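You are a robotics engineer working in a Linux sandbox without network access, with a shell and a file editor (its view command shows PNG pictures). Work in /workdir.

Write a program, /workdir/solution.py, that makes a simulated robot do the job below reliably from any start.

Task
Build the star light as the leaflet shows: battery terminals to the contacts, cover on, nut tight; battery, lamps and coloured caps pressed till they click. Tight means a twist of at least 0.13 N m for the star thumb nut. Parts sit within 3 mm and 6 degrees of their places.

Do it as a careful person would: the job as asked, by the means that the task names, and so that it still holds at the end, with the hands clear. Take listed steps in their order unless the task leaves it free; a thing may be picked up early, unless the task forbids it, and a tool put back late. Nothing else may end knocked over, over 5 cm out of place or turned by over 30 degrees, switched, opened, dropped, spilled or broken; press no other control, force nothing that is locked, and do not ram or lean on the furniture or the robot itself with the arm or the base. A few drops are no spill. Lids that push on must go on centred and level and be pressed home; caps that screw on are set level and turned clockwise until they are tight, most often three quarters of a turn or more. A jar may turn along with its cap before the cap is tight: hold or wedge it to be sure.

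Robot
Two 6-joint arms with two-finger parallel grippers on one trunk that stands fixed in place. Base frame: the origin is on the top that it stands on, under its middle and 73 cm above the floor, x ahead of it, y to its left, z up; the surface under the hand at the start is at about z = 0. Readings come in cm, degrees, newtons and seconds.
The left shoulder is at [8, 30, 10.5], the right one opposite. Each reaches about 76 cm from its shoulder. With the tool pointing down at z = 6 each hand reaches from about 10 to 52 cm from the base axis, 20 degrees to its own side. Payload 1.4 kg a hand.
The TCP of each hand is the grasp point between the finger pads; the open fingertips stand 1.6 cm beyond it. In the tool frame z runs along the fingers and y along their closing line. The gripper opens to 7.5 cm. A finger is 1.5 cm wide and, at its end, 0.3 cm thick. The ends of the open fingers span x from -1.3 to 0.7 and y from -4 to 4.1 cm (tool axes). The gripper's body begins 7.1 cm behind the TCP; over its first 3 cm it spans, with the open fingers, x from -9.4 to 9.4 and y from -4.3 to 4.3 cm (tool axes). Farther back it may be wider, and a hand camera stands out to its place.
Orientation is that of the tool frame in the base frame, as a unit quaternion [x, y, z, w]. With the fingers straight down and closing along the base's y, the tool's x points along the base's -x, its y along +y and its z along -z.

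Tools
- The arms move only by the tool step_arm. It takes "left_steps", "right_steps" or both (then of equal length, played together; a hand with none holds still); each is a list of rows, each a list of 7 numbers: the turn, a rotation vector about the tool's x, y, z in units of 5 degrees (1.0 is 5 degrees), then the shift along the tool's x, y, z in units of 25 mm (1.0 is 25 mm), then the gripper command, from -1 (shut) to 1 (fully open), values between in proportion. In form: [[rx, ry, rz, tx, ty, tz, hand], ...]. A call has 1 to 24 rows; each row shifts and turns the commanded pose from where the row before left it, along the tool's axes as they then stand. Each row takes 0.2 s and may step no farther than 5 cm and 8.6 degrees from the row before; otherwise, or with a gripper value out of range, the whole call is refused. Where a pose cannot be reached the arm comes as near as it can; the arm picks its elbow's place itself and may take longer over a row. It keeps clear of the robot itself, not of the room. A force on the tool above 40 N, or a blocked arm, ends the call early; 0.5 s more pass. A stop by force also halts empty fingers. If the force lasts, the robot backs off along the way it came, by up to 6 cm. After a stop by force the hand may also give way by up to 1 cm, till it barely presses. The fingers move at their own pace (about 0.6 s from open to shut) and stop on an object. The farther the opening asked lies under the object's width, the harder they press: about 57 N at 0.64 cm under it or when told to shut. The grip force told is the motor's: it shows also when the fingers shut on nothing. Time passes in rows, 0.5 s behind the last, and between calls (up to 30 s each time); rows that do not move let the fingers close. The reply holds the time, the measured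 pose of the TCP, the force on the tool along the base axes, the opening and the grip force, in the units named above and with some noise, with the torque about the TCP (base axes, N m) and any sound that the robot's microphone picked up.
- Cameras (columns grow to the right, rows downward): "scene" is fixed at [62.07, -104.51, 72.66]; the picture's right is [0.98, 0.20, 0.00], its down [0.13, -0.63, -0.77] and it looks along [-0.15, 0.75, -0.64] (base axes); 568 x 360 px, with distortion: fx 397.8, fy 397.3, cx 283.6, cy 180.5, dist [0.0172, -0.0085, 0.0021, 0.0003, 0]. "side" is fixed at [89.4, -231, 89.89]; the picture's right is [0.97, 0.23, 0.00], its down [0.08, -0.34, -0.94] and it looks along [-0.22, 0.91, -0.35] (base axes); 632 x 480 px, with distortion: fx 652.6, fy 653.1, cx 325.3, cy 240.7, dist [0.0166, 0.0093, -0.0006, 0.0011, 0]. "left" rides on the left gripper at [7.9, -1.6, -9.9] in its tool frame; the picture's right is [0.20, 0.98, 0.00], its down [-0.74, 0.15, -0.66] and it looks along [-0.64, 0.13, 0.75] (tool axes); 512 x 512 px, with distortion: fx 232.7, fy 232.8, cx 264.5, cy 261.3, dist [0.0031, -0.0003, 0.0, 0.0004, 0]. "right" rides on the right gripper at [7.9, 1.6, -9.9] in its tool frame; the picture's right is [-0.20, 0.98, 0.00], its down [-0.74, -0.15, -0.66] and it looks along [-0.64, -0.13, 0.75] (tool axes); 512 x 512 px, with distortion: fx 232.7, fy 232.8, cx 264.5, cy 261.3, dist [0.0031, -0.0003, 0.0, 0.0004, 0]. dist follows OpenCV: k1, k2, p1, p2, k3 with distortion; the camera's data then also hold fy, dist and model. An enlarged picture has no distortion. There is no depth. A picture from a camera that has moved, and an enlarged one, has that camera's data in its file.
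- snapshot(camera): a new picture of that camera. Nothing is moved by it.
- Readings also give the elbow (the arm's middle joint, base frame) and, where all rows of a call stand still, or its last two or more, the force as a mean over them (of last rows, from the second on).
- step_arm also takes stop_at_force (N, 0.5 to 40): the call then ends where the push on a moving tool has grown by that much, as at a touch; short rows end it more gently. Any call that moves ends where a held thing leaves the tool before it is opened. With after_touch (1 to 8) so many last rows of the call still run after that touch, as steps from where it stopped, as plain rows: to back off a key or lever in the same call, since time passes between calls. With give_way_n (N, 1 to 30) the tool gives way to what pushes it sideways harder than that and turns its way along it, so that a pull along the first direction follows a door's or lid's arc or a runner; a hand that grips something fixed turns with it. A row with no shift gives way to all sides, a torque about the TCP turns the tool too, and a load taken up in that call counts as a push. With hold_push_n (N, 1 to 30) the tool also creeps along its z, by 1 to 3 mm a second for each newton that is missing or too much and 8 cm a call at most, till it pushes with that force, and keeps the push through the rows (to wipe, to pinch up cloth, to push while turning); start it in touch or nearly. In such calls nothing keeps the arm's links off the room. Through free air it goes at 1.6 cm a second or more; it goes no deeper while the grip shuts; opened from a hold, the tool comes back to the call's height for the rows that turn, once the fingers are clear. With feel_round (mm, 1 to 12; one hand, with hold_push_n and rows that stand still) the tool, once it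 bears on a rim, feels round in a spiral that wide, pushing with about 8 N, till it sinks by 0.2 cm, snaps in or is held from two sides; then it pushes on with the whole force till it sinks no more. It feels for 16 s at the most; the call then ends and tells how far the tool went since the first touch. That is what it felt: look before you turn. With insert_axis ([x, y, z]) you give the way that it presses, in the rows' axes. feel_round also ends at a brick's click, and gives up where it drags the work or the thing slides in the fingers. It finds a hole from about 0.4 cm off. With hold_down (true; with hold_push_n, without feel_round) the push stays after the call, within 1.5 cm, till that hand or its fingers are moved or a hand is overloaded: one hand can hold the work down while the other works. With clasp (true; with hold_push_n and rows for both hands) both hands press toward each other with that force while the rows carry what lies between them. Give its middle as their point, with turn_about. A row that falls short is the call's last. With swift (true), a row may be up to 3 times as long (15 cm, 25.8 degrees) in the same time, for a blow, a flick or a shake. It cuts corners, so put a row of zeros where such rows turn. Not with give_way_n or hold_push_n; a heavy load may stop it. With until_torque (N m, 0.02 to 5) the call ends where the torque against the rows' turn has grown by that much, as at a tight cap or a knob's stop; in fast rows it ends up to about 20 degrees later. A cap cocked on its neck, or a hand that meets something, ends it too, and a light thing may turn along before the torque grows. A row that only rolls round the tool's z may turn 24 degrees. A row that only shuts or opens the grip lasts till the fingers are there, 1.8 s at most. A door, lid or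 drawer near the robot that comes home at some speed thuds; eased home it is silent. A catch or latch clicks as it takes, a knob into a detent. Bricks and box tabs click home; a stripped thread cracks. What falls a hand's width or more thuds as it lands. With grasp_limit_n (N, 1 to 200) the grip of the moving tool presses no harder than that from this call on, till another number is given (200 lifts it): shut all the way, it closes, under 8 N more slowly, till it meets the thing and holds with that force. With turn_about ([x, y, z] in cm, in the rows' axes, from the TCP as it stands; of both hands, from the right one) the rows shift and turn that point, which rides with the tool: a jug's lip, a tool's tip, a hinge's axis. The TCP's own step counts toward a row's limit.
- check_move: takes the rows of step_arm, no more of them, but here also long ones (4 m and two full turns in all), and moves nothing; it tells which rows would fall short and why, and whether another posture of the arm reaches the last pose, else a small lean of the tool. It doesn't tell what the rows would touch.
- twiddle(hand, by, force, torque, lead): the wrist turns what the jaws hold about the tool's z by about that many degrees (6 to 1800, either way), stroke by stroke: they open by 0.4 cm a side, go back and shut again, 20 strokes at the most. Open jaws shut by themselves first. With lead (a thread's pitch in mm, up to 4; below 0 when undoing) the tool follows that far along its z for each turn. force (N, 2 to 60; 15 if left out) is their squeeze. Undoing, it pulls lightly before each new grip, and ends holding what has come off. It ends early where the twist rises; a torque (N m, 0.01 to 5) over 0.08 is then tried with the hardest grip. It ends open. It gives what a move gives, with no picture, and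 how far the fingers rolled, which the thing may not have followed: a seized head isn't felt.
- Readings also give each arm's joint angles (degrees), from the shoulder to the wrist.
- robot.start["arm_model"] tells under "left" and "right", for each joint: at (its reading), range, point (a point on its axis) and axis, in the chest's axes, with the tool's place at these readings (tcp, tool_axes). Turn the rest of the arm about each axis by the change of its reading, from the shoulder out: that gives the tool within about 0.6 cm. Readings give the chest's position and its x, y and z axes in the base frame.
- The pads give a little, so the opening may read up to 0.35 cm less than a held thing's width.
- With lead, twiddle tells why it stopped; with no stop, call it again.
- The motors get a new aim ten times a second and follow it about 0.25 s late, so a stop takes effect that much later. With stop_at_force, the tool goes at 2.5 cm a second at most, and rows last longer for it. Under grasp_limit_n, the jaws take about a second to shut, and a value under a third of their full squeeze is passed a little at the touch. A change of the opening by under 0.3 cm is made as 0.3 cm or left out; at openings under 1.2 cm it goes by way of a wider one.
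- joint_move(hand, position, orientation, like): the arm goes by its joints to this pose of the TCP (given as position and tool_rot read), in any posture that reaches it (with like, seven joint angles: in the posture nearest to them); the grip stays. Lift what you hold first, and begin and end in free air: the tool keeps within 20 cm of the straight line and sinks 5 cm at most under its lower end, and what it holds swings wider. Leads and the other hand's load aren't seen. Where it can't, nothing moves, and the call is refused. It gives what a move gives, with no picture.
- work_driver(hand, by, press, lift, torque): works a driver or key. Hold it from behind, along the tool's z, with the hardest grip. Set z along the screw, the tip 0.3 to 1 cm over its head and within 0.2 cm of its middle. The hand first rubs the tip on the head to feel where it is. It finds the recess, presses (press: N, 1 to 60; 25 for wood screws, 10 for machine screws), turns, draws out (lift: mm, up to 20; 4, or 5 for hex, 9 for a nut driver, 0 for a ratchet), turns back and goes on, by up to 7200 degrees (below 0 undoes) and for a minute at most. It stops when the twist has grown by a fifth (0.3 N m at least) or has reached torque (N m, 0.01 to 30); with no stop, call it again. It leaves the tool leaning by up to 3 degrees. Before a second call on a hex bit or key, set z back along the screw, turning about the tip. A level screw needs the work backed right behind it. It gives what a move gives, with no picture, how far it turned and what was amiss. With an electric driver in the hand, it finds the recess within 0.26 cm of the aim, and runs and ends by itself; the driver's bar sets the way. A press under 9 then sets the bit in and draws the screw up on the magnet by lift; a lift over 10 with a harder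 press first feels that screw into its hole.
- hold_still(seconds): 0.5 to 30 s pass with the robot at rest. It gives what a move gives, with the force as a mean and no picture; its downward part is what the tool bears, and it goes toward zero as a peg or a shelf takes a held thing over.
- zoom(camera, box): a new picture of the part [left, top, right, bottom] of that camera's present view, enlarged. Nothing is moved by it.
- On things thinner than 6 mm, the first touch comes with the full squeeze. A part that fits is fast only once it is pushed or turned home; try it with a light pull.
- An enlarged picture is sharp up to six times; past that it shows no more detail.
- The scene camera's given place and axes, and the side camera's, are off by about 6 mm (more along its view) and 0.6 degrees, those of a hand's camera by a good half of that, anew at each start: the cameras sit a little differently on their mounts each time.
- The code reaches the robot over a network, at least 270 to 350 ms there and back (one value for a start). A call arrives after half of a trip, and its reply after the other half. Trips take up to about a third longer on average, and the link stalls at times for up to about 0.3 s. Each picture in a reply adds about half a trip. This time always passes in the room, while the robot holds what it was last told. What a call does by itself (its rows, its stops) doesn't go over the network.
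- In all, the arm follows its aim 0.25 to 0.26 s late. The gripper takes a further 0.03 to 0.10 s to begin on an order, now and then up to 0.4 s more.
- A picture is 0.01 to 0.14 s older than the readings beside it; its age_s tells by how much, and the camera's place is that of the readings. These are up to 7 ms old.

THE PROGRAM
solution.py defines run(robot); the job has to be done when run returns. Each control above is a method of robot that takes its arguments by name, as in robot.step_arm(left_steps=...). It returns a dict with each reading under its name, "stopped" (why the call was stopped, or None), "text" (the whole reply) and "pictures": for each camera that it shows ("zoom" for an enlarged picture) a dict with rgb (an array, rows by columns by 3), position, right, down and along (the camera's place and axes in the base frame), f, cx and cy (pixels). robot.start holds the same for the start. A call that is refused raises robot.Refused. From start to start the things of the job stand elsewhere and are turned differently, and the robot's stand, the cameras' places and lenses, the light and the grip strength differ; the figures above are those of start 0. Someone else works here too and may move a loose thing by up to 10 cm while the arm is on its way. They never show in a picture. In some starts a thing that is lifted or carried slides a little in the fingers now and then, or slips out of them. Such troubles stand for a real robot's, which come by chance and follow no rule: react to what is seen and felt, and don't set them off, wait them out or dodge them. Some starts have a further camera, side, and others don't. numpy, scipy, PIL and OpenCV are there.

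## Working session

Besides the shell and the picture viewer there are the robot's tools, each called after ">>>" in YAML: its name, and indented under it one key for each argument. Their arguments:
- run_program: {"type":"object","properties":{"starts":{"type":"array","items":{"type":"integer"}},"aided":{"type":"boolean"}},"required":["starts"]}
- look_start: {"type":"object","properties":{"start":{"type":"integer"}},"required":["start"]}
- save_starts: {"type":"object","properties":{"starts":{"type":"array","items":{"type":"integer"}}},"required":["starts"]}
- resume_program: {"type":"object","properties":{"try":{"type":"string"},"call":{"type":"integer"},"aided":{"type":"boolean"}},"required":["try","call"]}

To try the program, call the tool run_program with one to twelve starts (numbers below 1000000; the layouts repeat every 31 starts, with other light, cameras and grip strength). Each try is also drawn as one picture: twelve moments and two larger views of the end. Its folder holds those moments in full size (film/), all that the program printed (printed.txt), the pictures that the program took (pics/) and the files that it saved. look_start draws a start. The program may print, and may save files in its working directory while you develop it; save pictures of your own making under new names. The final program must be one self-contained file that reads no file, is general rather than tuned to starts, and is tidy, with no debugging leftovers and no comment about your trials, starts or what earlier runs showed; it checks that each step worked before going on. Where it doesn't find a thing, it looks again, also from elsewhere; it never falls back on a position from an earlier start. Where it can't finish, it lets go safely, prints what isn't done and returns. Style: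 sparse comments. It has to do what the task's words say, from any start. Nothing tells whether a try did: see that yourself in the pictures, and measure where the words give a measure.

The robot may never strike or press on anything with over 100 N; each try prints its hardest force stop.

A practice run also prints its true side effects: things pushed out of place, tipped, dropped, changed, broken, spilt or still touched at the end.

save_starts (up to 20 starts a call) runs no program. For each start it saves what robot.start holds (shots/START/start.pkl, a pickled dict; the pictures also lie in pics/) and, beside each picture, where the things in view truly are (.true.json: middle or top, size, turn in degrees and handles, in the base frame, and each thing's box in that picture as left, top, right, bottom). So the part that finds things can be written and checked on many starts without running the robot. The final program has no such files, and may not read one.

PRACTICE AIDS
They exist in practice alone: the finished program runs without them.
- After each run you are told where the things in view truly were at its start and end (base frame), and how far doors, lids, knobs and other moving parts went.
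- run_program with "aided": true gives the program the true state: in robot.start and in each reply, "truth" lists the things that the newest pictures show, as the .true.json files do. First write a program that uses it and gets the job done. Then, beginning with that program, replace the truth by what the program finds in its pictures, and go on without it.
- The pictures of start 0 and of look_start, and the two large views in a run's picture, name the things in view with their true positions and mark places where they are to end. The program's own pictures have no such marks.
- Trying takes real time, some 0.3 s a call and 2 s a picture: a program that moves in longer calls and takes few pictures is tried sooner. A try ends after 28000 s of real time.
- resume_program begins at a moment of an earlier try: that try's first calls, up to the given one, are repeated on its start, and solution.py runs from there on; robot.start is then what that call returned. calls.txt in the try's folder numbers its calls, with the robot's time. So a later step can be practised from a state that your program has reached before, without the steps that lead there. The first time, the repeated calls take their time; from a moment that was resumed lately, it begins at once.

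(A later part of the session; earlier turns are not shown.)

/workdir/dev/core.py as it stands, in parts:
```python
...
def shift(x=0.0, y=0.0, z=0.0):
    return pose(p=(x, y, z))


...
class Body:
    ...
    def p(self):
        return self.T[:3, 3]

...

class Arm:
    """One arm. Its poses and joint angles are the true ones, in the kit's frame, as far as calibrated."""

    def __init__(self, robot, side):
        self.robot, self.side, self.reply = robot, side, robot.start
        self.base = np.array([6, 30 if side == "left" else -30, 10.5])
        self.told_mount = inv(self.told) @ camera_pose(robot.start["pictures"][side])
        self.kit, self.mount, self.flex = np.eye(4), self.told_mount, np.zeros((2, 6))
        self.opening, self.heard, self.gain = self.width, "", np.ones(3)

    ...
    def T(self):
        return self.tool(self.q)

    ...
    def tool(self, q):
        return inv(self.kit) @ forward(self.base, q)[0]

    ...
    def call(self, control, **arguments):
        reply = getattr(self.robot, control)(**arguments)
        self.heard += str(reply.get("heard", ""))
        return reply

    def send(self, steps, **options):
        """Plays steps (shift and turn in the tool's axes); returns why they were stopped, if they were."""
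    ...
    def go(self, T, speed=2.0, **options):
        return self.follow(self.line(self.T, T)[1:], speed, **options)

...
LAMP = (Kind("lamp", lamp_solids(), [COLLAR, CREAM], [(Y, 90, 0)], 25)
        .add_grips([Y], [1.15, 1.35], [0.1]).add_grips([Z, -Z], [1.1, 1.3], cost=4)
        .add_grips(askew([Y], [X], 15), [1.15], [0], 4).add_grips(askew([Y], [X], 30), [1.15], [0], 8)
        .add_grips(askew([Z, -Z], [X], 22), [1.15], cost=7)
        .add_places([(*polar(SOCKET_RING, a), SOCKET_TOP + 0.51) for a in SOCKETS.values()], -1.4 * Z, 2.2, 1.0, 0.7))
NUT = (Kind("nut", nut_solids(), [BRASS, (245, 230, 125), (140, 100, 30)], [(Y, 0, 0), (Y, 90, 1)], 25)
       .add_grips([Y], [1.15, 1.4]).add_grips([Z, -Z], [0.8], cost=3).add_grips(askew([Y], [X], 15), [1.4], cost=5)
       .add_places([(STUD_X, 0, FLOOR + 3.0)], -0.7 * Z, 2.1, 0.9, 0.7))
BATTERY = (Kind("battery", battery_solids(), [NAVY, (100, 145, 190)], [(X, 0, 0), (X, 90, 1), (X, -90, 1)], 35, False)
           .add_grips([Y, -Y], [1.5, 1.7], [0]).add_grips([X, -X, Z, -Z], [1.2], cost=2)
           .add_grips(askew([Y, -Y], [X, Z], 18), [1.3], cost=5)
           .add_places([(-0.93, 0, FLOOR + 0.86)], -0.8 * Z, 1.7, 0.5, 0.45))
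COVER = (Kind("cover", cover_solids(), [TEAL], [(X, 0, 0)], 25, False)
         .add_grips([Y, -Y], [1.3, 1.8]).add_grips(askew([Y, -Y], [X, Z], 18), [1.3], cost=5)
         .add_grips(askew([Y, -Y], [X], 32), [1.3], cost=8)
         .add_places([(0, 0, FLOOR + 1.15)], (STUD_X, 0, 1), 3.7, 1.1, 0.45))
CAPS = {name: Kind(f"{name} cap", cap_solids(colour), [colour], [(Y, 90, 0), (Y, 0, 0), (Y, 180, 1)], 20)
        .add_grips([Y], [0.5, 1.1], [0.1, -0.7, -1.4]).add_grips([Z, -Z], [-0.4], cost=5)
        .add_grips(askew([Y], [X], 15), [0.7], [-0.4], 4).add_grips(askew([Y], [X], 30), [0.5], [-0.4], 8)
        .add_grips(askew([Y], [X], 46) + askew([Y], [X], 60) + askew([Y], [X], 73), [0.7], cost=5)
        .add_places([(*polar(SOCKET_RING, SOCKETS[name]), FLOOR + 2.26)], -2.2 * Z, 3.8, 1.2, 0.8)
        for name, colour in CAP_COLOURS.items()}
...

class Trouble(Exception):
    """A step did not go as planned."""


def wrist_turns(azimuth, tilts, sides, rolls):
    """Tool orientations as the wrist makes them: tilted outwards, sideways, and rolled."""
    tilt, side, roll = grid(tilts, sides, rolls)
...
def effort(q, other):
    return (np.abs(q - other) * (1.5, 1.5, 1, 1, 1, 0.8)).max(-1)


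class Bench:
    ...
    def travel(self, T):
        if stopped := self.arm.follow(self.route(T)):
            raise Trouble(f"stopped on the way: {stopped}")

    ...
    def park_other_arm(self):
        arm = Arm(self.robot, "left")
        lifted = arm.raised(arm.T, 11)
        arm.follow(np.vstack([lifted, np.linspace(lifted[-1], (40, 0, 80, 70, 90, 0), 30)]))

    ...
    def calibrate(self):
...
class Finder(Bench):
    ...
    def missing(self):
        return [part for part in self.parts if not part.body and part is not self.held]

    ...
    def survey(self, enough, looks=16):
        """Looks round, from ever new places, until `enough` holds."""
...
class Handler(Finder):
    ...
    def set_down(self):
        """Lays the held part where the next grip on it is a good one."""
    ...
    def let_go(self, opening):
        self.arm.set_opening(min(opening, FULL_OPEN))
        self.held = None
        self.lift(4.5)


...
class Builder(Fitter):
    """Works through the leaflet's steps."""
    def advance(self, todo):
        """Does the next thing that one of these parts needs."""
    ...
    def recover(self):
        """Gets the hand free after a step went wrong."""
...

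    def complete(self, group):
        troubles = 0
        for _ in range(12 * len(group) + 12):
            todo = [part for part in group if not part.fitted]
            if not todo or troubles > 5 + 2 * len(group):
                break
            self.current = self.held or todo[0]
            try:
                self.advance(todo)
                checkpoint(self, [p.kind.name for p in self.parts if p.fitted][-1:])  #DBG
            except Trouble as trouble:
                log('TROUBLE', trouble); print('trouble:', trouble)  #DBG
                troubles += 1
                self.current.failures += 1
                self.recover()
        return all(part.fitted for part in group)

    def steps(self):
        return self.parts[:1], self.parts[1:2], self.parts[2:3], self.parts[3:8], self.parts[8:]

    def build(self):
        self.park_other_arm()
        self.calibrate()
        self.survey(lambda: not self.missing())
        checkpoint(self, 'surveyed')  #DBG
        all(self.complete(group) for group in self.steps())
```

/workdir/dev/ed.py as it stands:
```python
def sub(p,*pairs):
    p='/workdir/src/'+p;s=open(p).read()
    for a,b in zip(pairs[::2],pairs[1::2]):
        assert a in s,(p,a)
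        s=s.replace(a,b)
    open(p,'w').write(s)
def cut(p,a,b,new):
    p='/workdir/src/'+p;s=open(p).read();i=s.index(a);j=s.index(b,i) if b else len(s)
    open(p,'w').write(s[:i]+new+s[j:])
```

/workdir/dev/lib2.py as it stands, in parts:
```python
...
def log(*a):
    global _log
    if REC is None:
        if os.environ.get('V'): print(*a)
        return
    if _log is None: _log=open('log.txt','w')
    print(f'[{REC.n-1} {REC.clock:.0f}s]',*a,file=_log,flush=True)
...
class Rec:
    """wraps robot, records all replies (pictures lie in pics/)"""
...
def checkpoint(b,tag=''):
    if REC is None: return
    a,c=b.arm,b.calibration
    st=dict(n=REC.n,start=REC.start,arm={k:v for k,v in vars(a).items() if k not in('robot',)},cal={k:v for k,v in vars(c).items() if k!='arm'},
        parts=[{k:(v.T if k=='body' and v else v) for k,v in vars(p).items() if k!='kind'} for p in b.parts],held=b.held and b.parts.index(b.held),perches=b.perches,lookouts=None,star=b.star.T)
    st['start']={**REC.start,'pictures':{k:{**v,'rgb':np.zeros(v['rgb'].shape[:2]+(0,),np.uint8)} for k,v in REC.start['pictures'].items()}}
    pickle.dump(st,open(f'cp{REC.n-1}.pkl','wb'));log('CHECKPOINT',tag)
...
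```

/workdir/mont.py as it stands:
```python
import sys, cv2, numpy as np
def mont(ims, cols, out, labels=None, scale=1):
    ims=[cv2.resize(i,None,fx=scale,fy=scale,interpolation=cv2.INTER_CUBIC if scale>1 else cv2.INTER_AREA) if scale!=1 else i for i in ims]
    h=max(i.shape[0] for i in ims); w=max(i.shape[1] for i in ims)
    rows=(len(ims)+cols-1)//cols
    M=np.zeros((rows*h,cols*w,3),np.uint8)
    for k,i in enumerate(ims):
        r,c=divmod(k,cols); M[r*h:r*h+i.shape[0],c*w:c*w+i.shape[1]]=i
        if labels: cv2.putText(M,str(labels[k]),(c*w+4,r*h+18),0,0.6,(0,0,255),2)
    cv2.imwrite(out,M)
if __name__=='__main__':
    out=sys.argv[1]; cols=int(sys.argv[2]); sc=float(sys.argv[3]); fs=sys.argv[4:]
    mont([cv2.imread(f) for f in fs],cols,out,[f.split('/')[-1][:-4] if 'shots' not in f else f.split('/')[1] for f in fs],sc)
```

```bash
cd /workdir && cat src/c_vision.py && cat dev/ed.py dev/util.py
```

```text
# ------------------------------------------------------------------ vision

OPPONENT = np.array([[0.2, 0.2, 0.2], [0.8, -0.8, 0], [0.5, 0.5, -1]], np.float32)
UNKNOWN = (140, 135, 125)


def camera_pose(picture):
    axes = np.c_[picture["right"], picture["down"], picture["along"]]
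    return pose(Rotation.from_matrix(axes).as_matrix(), picture["position"])


class View:
    """An undistorted picture with its camera's pose and the hand that is in its way."""

    def __init__(self, picture, gain=1.0):
        self.T, self.f, self.hand = camera_pose(picture), float(picture["f"]), []
        self.centre = np.array([picture["cx"], picture["cy"]], float) - 0.5
        self.rgb = (picture["rgb"][..., :3] * gain).astype(np.float32)
        if picture.get("dist") is not None:
            ideal = np.array([[self.f, 0, self.centre[0]], [0, self.f, self.centre[1]], [0, 0, 1]])
            real = ideal * [[1, 1, 1], [1, picture.get("fy", self.f) / self.f, 1], [1, 1, 1]]
            self.rgb = cv2.undistort(self.rgb, real, np.array(picture["dist"], float), None, ideal)
        self.size = np.array(self.rgb.shape[1::-1])

    @cached_property
    def features(self):
        return self.rgb @ OPPONENT.T

    def move(self, T):
        self.T, self.hand = T @ self.T, [body.at(T @ body.T) for body in self.hand]

    def crop(self, point, span, scale):
        """The part round a point, `span` cm wide, at no more than `scale` pixels a cm."""
        shrink, view = min(1.0, scale / abs(self.scale(point))), copy.copy(self)
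        half = span * abs(self.scale(point)) / 2
        low, high = (np.clip(self.project(point) + s * half, 0, self.size).astype(int) for s in (-1, 1))
        if (high - low).min() < 12:
            return None
        vars(view).pop("features", None)
        view.rgb = cv2.resize(self.rgb[low[1]:high[1], low[0]:high[0]], None, fx=shrink, fy=shrink,
                              interpolation=cv2.INTER_AREA)
        view.f, view.centre = self.f * shrink, (self.centre - low + 0.5) * shrink - 0.5
        view.size = np.array(view.rgb.shape[1::-1])
        return view

    def onto(self, pixels, height):
        """Where the rays through some pixels meet a level plane."""
        rays = self.rays(np.atleast_2d(pixels))
        return self.T[:3, 3] + rays * ((height - self.T[2, 3]) / np.minimum(rays[:, 2], -1e-3))[:, None]

    def project(self, points):
        local = apply(inv(self.T), points)
        return local[..., :2] / np.maximum(local[..., 2:], 1e-3) * self.f + self.centre

    def rays(self, pixels):
        return np.c_[(pixels - self.centre) / self.f, np.ones(len(pixels))] @ self.T[:3, :3].T

    def inside(self, pixels, border=3):
        return ((pixels > border) & (pixels < self.size - 1 - border)).all(-1)

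    def colours(self, pixels):
        return self.rgb[tuple(np.rint(pixels[:, ::-1]).astype(int).T)]

    def scale(self, point):
        return self.f / apply(inv(self.T), point)[2]


def tone(rgb):
    """Colour coordinates in which shading counts for little: hue and saturation as a vector, and brightness."""
    rgb = np.asarray(rgb, np.float32) + 4
    total = rgb.sum(-1, keepdims=True)
    return np.concatenate([rgb[..., ::2] / total - 1 / 3, 0.06 * np.log(total)], -1)


def misfit(tones, colour, palest=0.45, deepest=1.6):
    """How far some tones lie from a colour that gloss may pale and shade may deepen."""
    own = tone(colour)
    hue = own[..., :2]
    depth = np.clip((tones[..., :2] * hue).sum(-1) / ((hue * hue).sum(-1) + 1e-6), palest, deepest)
    return np.hypot(norm(tones[..., :2] - depth[..., None] * hue), tones[..., 2] - own[..., 2])


def cast(bodies, origin, rays):
    """For each ray the first solid met (100 * body + solid, or -1), its colour and the depth."""
    depth, owner = np.full(len(rays), np.inf), np.full(len(rays), -1)
    colour = np.tile(np.array(UNKNOWN, float), (len(rays), 1))
    square = (rays * rays).sum(1)
    for b, body in enumerate(bodies):
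        o, d = apply(inv(body.T), origin), rays @ body.T[:3, :3]
        for k, solid in enumerate(body.solids):
            m = solid.middle - o
            near = np.nonzero(m @ m - (d @ m) ** 2 / square < solid.radius ** 2)[0]
            if not len(near):
                continue
            slope = d[near] @ solid.planes[:, :3].T
            t = -(solid.planes[:, :3] @ o + solid.planes[:, 3]) / np.where(np.abs(slope) < 1e-9, 1e-9, slope)
            enter, leave = np.where(slope < 0, t, -np.inf).max(1), np.where(slope >= 0, t, np.inf).min(1)
            hit = (enter < leave) & (enter > 0) & (enter < depth[near])
            at = near[hit]
            depth[at], owner[at] = enter[hit], 100 * b + k
            colour[at] = np.nan if solid.colour is None else solid.colour
    return owner, colour, depth


def outline(body, view, others, step):
    """Visible silhouette points of a body: places, picture normals, expected contrast, origin."""
    eye, ahead = apply(inv(body.T), view.T[:3, 3]), view.T[:3, 2] @ body.T[:3, :3]
    rows = [np.zeros((0, 9))]
    for k, solid in enumerate(body.solids):
        facing = solid.sides @ np.r_[eye, 1]
        ends = solid.ends[(facing[:, 0] * facing[:, 1] < 0) & ((solid.points - eye) @ ahead > 1)[solid.ends].any(1)]
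        if not solid.traced or not len(ends):
            continue
        a, b = apply(body.T, solid.points)[ends.T]
        near, far = ((e - view.T[:3, 3]) @ view.T[:3, 2] for e in (a, b))
        length = np.minimum(norm(b - a) * view.f / np.maximum((near + far) / 2, 10), 2500)
        total = np.r_[0, np.cumsum(length)]
        along = np.arange(step / 2, total[-1], step)
        e = np.searchsorted(total, along) - 1
        t = ((along - total[e]) / length[e])[:, None]
        places = a[e] + t * (b - a)[e]
        out = np.cross(places - view.T[:3, 3], (b - a)[e])
        out *= np.sign((out * (places - apply(body.T, solid.middle))).sum(1))[:, None]
        rows.append(np.c_[places, unit((out @ view.T[:3, :3])[:, :2]), np.full(len(e), k), ends[e], t])
    rows = np.vstack(rows)
    rows = rows[view.inside(view.project(rows[:, :3]))]
    pixels, normals, n = view.project(rows[:, :3]), rows[:, 3:5], len(rows)
    rays = view.rays(np.vstack([pixels - 1.2 * normals, pixels + 1.2 * normals]))
    owner, colour, depth = cast([body] + others + view.hand, view.T[:3, 3], rays)
    contrast = (colour[n:] - colour[:n]) @ OPPONENT.T
    seen = (owner[:n] == rows[:, 5]) & (np.nan_to_num(norm(contrast)) > 10)
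    seen &= (owner[n:] < 100) | (depth[n:] > depth[:n] - 1)
    return rows[seen, :3], normals[seen], contrast[seen], rows[seen, 5:]


def edge_response(view, pixels, normals, contrast, reach, blur):
    """How well the picture shows the expected contrast at each offset along each normal."""
    offsets = np.arange(-reach - 3, reach + 4)[None, :, None]
    strip = 0
    for aside in (-1.2, 0, 1.2):
        at = ((pixels + aside * normals[:, ::-1] * (1, -1))[:, None] + offsets * normals[:, None]).astype(np.float32)
        strip = strip + cv2.remap(view.features, at[..., 0], at[..., 1], cv2.INTER_LINEAR,
                                  borderMode=cv2.BORDER_REPLICATE)
    slope = gaussian_filter1d(strip, blur, axis=1, order=1)[:, 3:-3] * blur
    agreed = np.maximum((slope * unit(contrast)[:, None]).sum(2), 0)
    return agreed ** 3 / (norm(slope) + 1) ** 2 / np.clip(norm(contrast), 20, 60)[:, None]


def nearest_edges(response, reach):
    offsets, rows = np.arange(-reach, reach + 1), np.arange(len(response))
    peak = np.zeros(response.shape, bool)
    peak[:, 1:-1] = (response[:, 1:-1] >= response[:, :-2]) & (response[:, 1:-1] > response[:, 2:])
    merit = peak * np.minimum(response, 0.9) * np.exp(-1.1 * (offsets / reach) ** 2)
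    j = np.clip(merit.argmax(1), 1, 2 * reach - 1)
    a, b, c = response[rows, j - 1], response[rows, j], response[rows, j + 1]
    found = offsets[j] + np.clip(0.5 * (a - c) / np.minimum(a - 2 * b + c, -1e-6), -0.5, 0.5)
    return found, np.where(peak[rows, j] & (b > 0.12), np.minimum(b / 0.45, 1), 0)


def edge_jacobian(view, places, normals, frame):
    local = apply(inv(view.T), places)
    pull = np.c_[normals, -(normals * local[:, :2]).sum(1) / local[:, 2]] * view.f / local[:, 2:]
    pull = pull @ view.T[:3, :3].T @ frame[:3, :3]
    return np.c_[pull, np.cross(apply(inv(frame), places), pull) * DEG]


class Fit:
    """Moves a body until its outline lies on the pictures' edges.

    sigma is the prior spread of the move in `frame`; slack that of each camera's own error.
    Reaches of 10 px and more are searched at random, shorter ones solved by least squares.
    """

    def __init__(self, body, views, others, sigma, frame=None, reaches=(24, 12, 6, 4, 3), slack=0.0, step=5):
        frame = pose(p=body.p) if frame is None else frame
        self.T, self.support, self.count, self.information = body.T, 0.0, 0, np.zeros((6, 6))
        spread = np.r_[sigma, np.repeat([max(slack * abs(v.scale(body.p)), 1e-3) for v in views], 2)]
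        x, rng = np.zeros(len(spread)), np.random.default_rng(0)
        for reach in reaches:
            rows, responses = [], []
            for k, view in enumerate(views):
                places, normals, contrast, _ = outline(body.at(self.T), view, others, step)
                if not len(places):
                    continue
                own = slice(6 + 2 * k, 8 + 2 * k)
                J = np.zeros((len(places), len(x)))
                J[:, :6], J[:, own] = edge_jacobian(view, places, normals, frame @ shift(*x[:3])), normals
                rows.append(J)
                responses.append(edge_response(view, view.project(places) + x[own], normals, contrast, reach,
                                               1 + reach / 24))
            if sum(map(len, rows)) < 8:
                self.support = 0.0
                return
            J, response = np.vstack(rows), np.vstack(responses)
            if reach >= 10:
                x = x + self.search(J, response, reach, x, spread, rng)
            else:
                x = x + self.solve(J, response, reach, x, spread)
            self.T = frame @ twist(x) @ inv(frame) @ body.T
        self.move = x[:6]

    @staticmethod
    def search(J, response, reach, x, spread, rng):
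        cover = np.linalg.inv(np.diag(spread ** -2.0) + J.T @ J / len(J) * (2.5 / reach) ** 2)
        mean, rows = np.zeros(len(x)), np.arange(len(J))
        for blur in np.array([1 / 6, 1 / 9, 1 / 14, 1 / 20]) * reach:
            merit = gaussian_filter1d(np.minimum(response, 0.6), max(blur, 0.8), axis=1) * max(blur, 1)
            merit[:, [0, -1]] = merit.mean()
            trials = mean + rng.standard_normal((700, len(x))) @ np.linalg.cholesky(cover).T
            score = merit[rows, np.clip(np.rint(trials @ J.T).astype(int) + reach, 0, 2 * reach)].mean(1)
            best = trials[np.argsort(0.004 * (((x + trials) / spread) ** 2).sum(1) - score)[:30]]
            mean, cover = best[:8].mean(0), np.cov(best.T) + 0.05 * cover
        return mean

    def solve(self, J, response, reach, x, spread):
        found, strength = nearest_edges(response, reach)
        move, noise = np.zeros(len(x)), 1.5 * max(1.0, len(J) / 150) ** 0.5
        for _ in range(5):
            weight = strength / (1 + ((found - J @ move) / max(1.2, reach / 3)) ** 2) ** 2
            H = J.T @ (J * weight[:, None]) / noise ** 2
            move = np.linalg.solve(H + np.diag(spread ** -2.0), J.T @ (weight * found) / noise ** 2 - x / spread ** 2)
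        self.support, self.count, self.information = weight.mean(), len(J), H[:6, :6]
        return move


def likeness(body, view, others):
    """The share of a body that is in sight, and how well the colours on and round it bear it out."""
    corners = view.project(apply(body.T, body.points))
    low, high = corners.min(0), corners.max(0)
    pixels = low + grid(*[np.linspace(-0.2, 1.2, 30)] * 2).T * (high - low)
    rays, eye = view.rays(pixels), view.T[:3, 3]
    own, colour, depth = cast([body], eye, rays)
    _, behind, other_depth = cast(others + view.hand, eye, rays)
    shown = view.inside(pixels, 1) & ~np.isnan(behind[:, 0])
    on, off = shown & (own >= 0) & (depth < other_depth), shown & (own < 0)
    if on.sum() < 15:
        return 0.0, 0.0
    seen = np.zeros((len(pixels), 3))
    seen[shown] = tone(view.colours(pixels[shown]))
    as_ground = misfit(seen, np.nan_to_num(behind), 0.8, 1.25)
    as_body, as_main = misfit(seen, colour), misfit(seen, np.median(colour[on], axis=0), 0.7)
    agree = np.where(as_body < as_ground, np.exp(-(as_body / 0.08) ** 2), 0)[on].sum()
    spill = ((as_main < 0.6 * as_ground) & (as_main < 0.05))[off].sum()
    expected, found = ((c - c.mean(0)) @ OPPONENT.T * (1, 1, 1.5) for c in (colour[on], view.colours(pixels[on])))
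    pattern = ((expected * found).mean() + 3) / ((expected ** 2).mean() + 3)
    return on.sum() / (own >= 0).sum(), agree / (on.sum() + spill) * np.clip(0.3 + 1.4 * pattern, 0.3, 1)


def mat_colours(view):
    pixels = grid(*(range(8, n - 8, 8) for n in view.size)).T
    colour = cast([KIT] + view.hand, view.T[:3, 3], view.rays(pixels))[1]
    on_mat = (colour == MAT).all(1)
    return view.colours(pixels[on_mat])


def find_kit(view):
    """The kit's pose in the base frame and the fit's support, from one picture of the whole table."""
    xs, ys, around = np.arange(-50.0, 130), np.arange(-90.0, 90), np.arange(-42.0, 43)
    pixels = view.project(np.c_[grid(xs, ys).T, np.full(len(xs) * len(ys), 2.0)]).astype(np.float32)
    pixels = pixels.reshape(len(xs), len(ys), 2)
    weights = np.float32([2, 0.5, 0.5])
    top = cv2.remap(cv2.GaussianBlur(view.features * weights, (0, 0), 1), pixels[..., 0], pixels[..., 1],
                    cv2.INTER_LINEAR, borderMode=cv2.BORDER_REPLICATE)
    plan = np.c_[grid(around, around).T, np.full(len(around) ** 2, -1000.0)]
    drawing = np.nan_to_num(cast([KIT], 1002 * Z, plan)[1], nan=60).astype(np.float32) @ OPPONENT.T * weights
    mask = ((np.abs(plan[:, 0]) < 37) & (np.abs(plan[:, 1]) < 19)).astype(np.float32)
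    shape, middle, guesses = (len(around),) * 2, len(around) // 2, []
    for yaw in range(0, 360, 4):
        turn = cv2.getRotationMatrix2D((middle, middle), yaw, 1)
        match = cv2.matchTemplate(top, cv2.warpAffine(drawing.reshape(shape + (3,)), turn, shape),
                                  cv2.TM_CCOEFF_NORMED, mask=cv2.warpAffine(mask.reshape(shape), turn, shape))
        match = np.where(np.abs(match) < 1, match, 0)
        i, j = np.unravel_index(match.argmax(), match.shape)
        guesses.append((match[i, j], pose(rot(Z, yaw), (xs[i + middle], ys[j + middle], 0))))
    guesses.sort(key=lambda guess: -guess[0])
    fits = [Fit(KIT.at(T), [view], [], [2, 2, 0.3, 0.3, 0.3, 4], reaches=(12, 6, 4, 3), step=3)
            for _, T in guesses[:10]]
    best = max(fits, key=lambda fit: fit.support)
    return best.T, best.support
def sub(p,*pairs):
    p='/workdir/src/'+p;s=open(p).read()
    for a,b in zip(pairs[::2],pairs[1::2]):
        assert a in s,(p,a)
        s=s.replace(a,b)
    open(p,'w').write(s)
def cut(p,a,b,new):
    p='/workdir/src/'+p;s=open(p).read();i=s.index(a);j=s.index(b,i) if b else len(s)
    open(p,'w').write(s[:i]+new+s[j:])
import sys,json,glob,pickle,time
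sys.path[:0]=['/workdir/dev','/workdir']
from core import *
import core
from mont import mont
np.set_printoptions(suppress=True,linewidth=200,precision=2)
def loadpic(p):
    c=json.load(open(p[:-4]+'.json'));c['rgb']=cv2.imread(p)[:,:,::-1].copy();return c
def load(run):
    out=[];f=open(run+'/calls.pkl','rb')
    while True:
        try: out.append(pickle.load(f))
        except EOFError: return out
def draw(v,bodies,others=(),sc=1,col=(0,0,255),step=5,im=None):
    if im is None: im=cv2.resize(u8(v),None,fx=sc,fy=sc,interpolation=cv2.INTER_CUBIC if sc>=1 else cv2.INTER_AREA)
    for b in bodies:
        P,n,c,_=outline(b,v,list(others),step)
        if not len(P): continue
        f,w=nearest_edges(edge_response(v,v.project(P),n,c,3,1.1),3);w=w/(1+(f/1.2)**2)**2
        for p,ww in zip((v.project(P)+.5)*sc-.5,w): cv2.circle(im,tuple(np.rint(p*16).astype(int)),10,(0,220,0) if ww>.25 else col,-1,cv2.LINE_AA,4)
    return im
def bundle(make,key,items,free,reaches=(6,4,3,3),psig=.2):
    """items: [view,T,others,sigma,frame or None]; refines PRM[key][free] and poses"""
    n=len(free);P=core.PRM[key]
    X0=[it[1].copy() for it in items]
    for L in reaches:
        S=make();dS=[]
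        for j in free: P[j]+=1e-3;dS.append(np.vstack([s.points for s in make()]));P[j]-=1e-3
        V0=np.vstack([s.points for s in S]);off=np.cumsum([0]+[len(s.points) for s in S]);B=[]
        for v,T,o,sg,F in items:
            pl,nn,c,src=outline(Body(S,T),v,o,4);F=pose(p=T[:3,3]) if F is None else F
            J=edge_jacobian(v,pl,nn,F);k,ia,ib=src[:,:3].astype(int).T;t=src[:,3:]
            K=np.array([((((d-V0)[off[k]+ia]*(1-t)+(d-V0)[off[k]+ib]*t)@T[:3,:3].T@F[:3,:3])*J[:,:3]).sum(1)*1e3 for d in dS]).T
            B.append((J,K,*nearest_edges(edge_response(v,v.project(pl),nn,c,L,1+L/24),L),F))
        x=np.zeros(n+6*len(items))
        for it in range(6):
            H=np.zeros((len(x),)*2);g=np.zeros(len(x));H[:n,:n]=np.eye(n)/psig**2;q=[]
            for i,(J,K,d,w,F) in enumerate(B):
                ix=np.r_[0:n,n+6*i:n+6*i+6];M=np.c_[K,J];r=d-M@x[ix];W=w/(1+(r/max(1,L/(2+it)))**2)**2
                H[np.ix_(ix,ix)]+=M.T@(M*W[:,None]);g[ix]+=M.T@(W*d);e=untwist(inv(F)@items[i][1]@inv(X0[i])@F);s=np.array(items[i][3])
                H[ix[n:],ix[n:]]+=9/s**2;g[ix[n:]]-=9*e/s**2;q.append(W.mean())
            x=np.linalg.solve(H,g)
        for a,j in enumerate(free): P[j]+=x[a]
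        for i,it in enumerate(items): F=B[i][4];it[1]=F@twist(x[n+6*i:n+6*i+6])@inv(F)@it[1]
    print(key,np.round(P,3).tolist(),'support',np.round(np.mean(q),2))
GAIN=pickle.load(open('/workdir/dev/gain.pkl','rb'))
def u8(v): return np.clip(v.rgb[:,:,::-1],0,255).astype(np.uint8)
def loadview(f):
    d=pickle.load(open(f,'rb'));v=View.__new__(View)
    if 'png' in d: d['rgb']=cv2.imdecode(d['png'],1)[:,:,::-1]
    v.rgb,v.T,v.f,v.centre=(d['rgb']*GAIN.get(os.path.dirname(f),1)).astype(np.float32),d['T'],d['f'],d['centre'];v.size=np.array(v.rgb.shape[1::-1])
    v.hand=[Body(hand_solids(d.get('gap',7.5)),d['tool'])] if d['tool'] is not None else [];v.d=d
    return v
def kind_of(name):
    if 'cap' in name: return CAPS[name.split()[0]]
    return {'push-in lamp':LAMP,'star thumb nut':NUT,'block battery':BATTERY,'star battery cover':COVER}.get(name)
def true_kit(run):
    s=int(run.split('start')[1].split('/')[0].split('_')[0])%31
    return pose(rot(Z,-45),{13:(39.04,-21.76,0),17:(35.54,-25.26,0),27:(39.04,-21.76,0),28:(39.04,-21.76,0)}.get(s,(42.54,-18.26,0)))
G0=stamp(np.zeros(CELLS,np.float32),KIT)
```

```bash
cd /workdir && cat > /tmp/e.py <<'EOF'
import sys; sys.path.insert(0,'dev')
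from ed import *
sub('g_bench.py','''class Trouble(Exception):
    """A step did not go as planned."""


''','')
sub('e_arm.py','''class Arm:
''','''class Trouble(Exception):
    """A step did not go as planned."""


class Arm:
''','''        reply = getattr(self.robot, control)(**arguments)
''','''        try:
            reply = getattr(self.robot, control)(**arguments)
        except self.robot.Refused as refusal:
            raise Trouble(f"{control} was refused: {refusal}") from refusal
''')
cut('l_job.py','    def steps(self):',None,'''    def build(self):
        self.park_other_arm()
        self.calibrate()
        self.survey(lambda: not self.missing())
        checkpoint(self, 'surveyed')  #DBG
        self.assemble()

    def assemble(self):
        for kinds in ([BATTERY], [COVER], [NUT], [LAMP], CAPS.values()):
            self.complete([part for part in self.parts if part.kind in kinds])

    def withdraw(self):
        """Lays down what is still held and takes the hand clear of the work."""
        arm = self.arm
        for _ in range(3 * (self.perches is not None)):
            try:
                if self.held:
                    self.set_down()
                return self.travel(arm.tool(self.perches[effort(self.perches, arm.q).argmin()]))
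            except Trouble:
                self.recover()
        if self.held:
            arm.go(shift(z=-arm.T[2, 3]) @ arm.T, stop_at_force=8)
            self.let_go(arm.width + 1)


def run(robot):
    builder = Builder(robot)
    robot.bench = builder  #DBG
    try:
        builder.build()
    except Trouble as trouble:
        print(f"Stopped: {trouble}.")
    finally:
        builder.withdraw()
    left = [part.kind.name for part in builder.parts if not part.fitted]
    print(f"Not fitted: {', '.join(left)}." if left else "The star light is built.")
''')
cut('l_job.py','    def complete(self, group):','    def build(self):','''    def complete(self, group):
        troubles = 0
        for _ in range(12 * len(group) + 12):
            todo = [part for part in group if not part.fitted]
            if not todo:
                return
            self.current = self.held or todo[0]
            try:
                self.advance(todo)
                checkpoint(self, [p.kind.name for p in self.parts if p.fitted][-1:])  #DBG
            except Trouble as trouble:
                log('TROUBLE', trouble); print('trouble:', trouble)  #DBG
                troubles += 1
                self.current.failures += 1
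                self.recover()
                if troubles > 5 + 2 * len(group):
                    raise
        raise Trouble(f"the {self.current.kind.name} could not be brought to its place")

''')
EOF
python3 /tmp/e.py && python3 build.py && cat > dev/wrap_full.py <<'EOF'
import sys; sys.path.insert(0,'/workdir/dev')
from exp import *
import core
def run(robot):
    core.run(Rec(robot))
EOF
cp dev/wrap_full.py solution.py; python3 -c "
import sys; sys.path.insert(0,'dev')
import clean"
```

```text
(no output)
```

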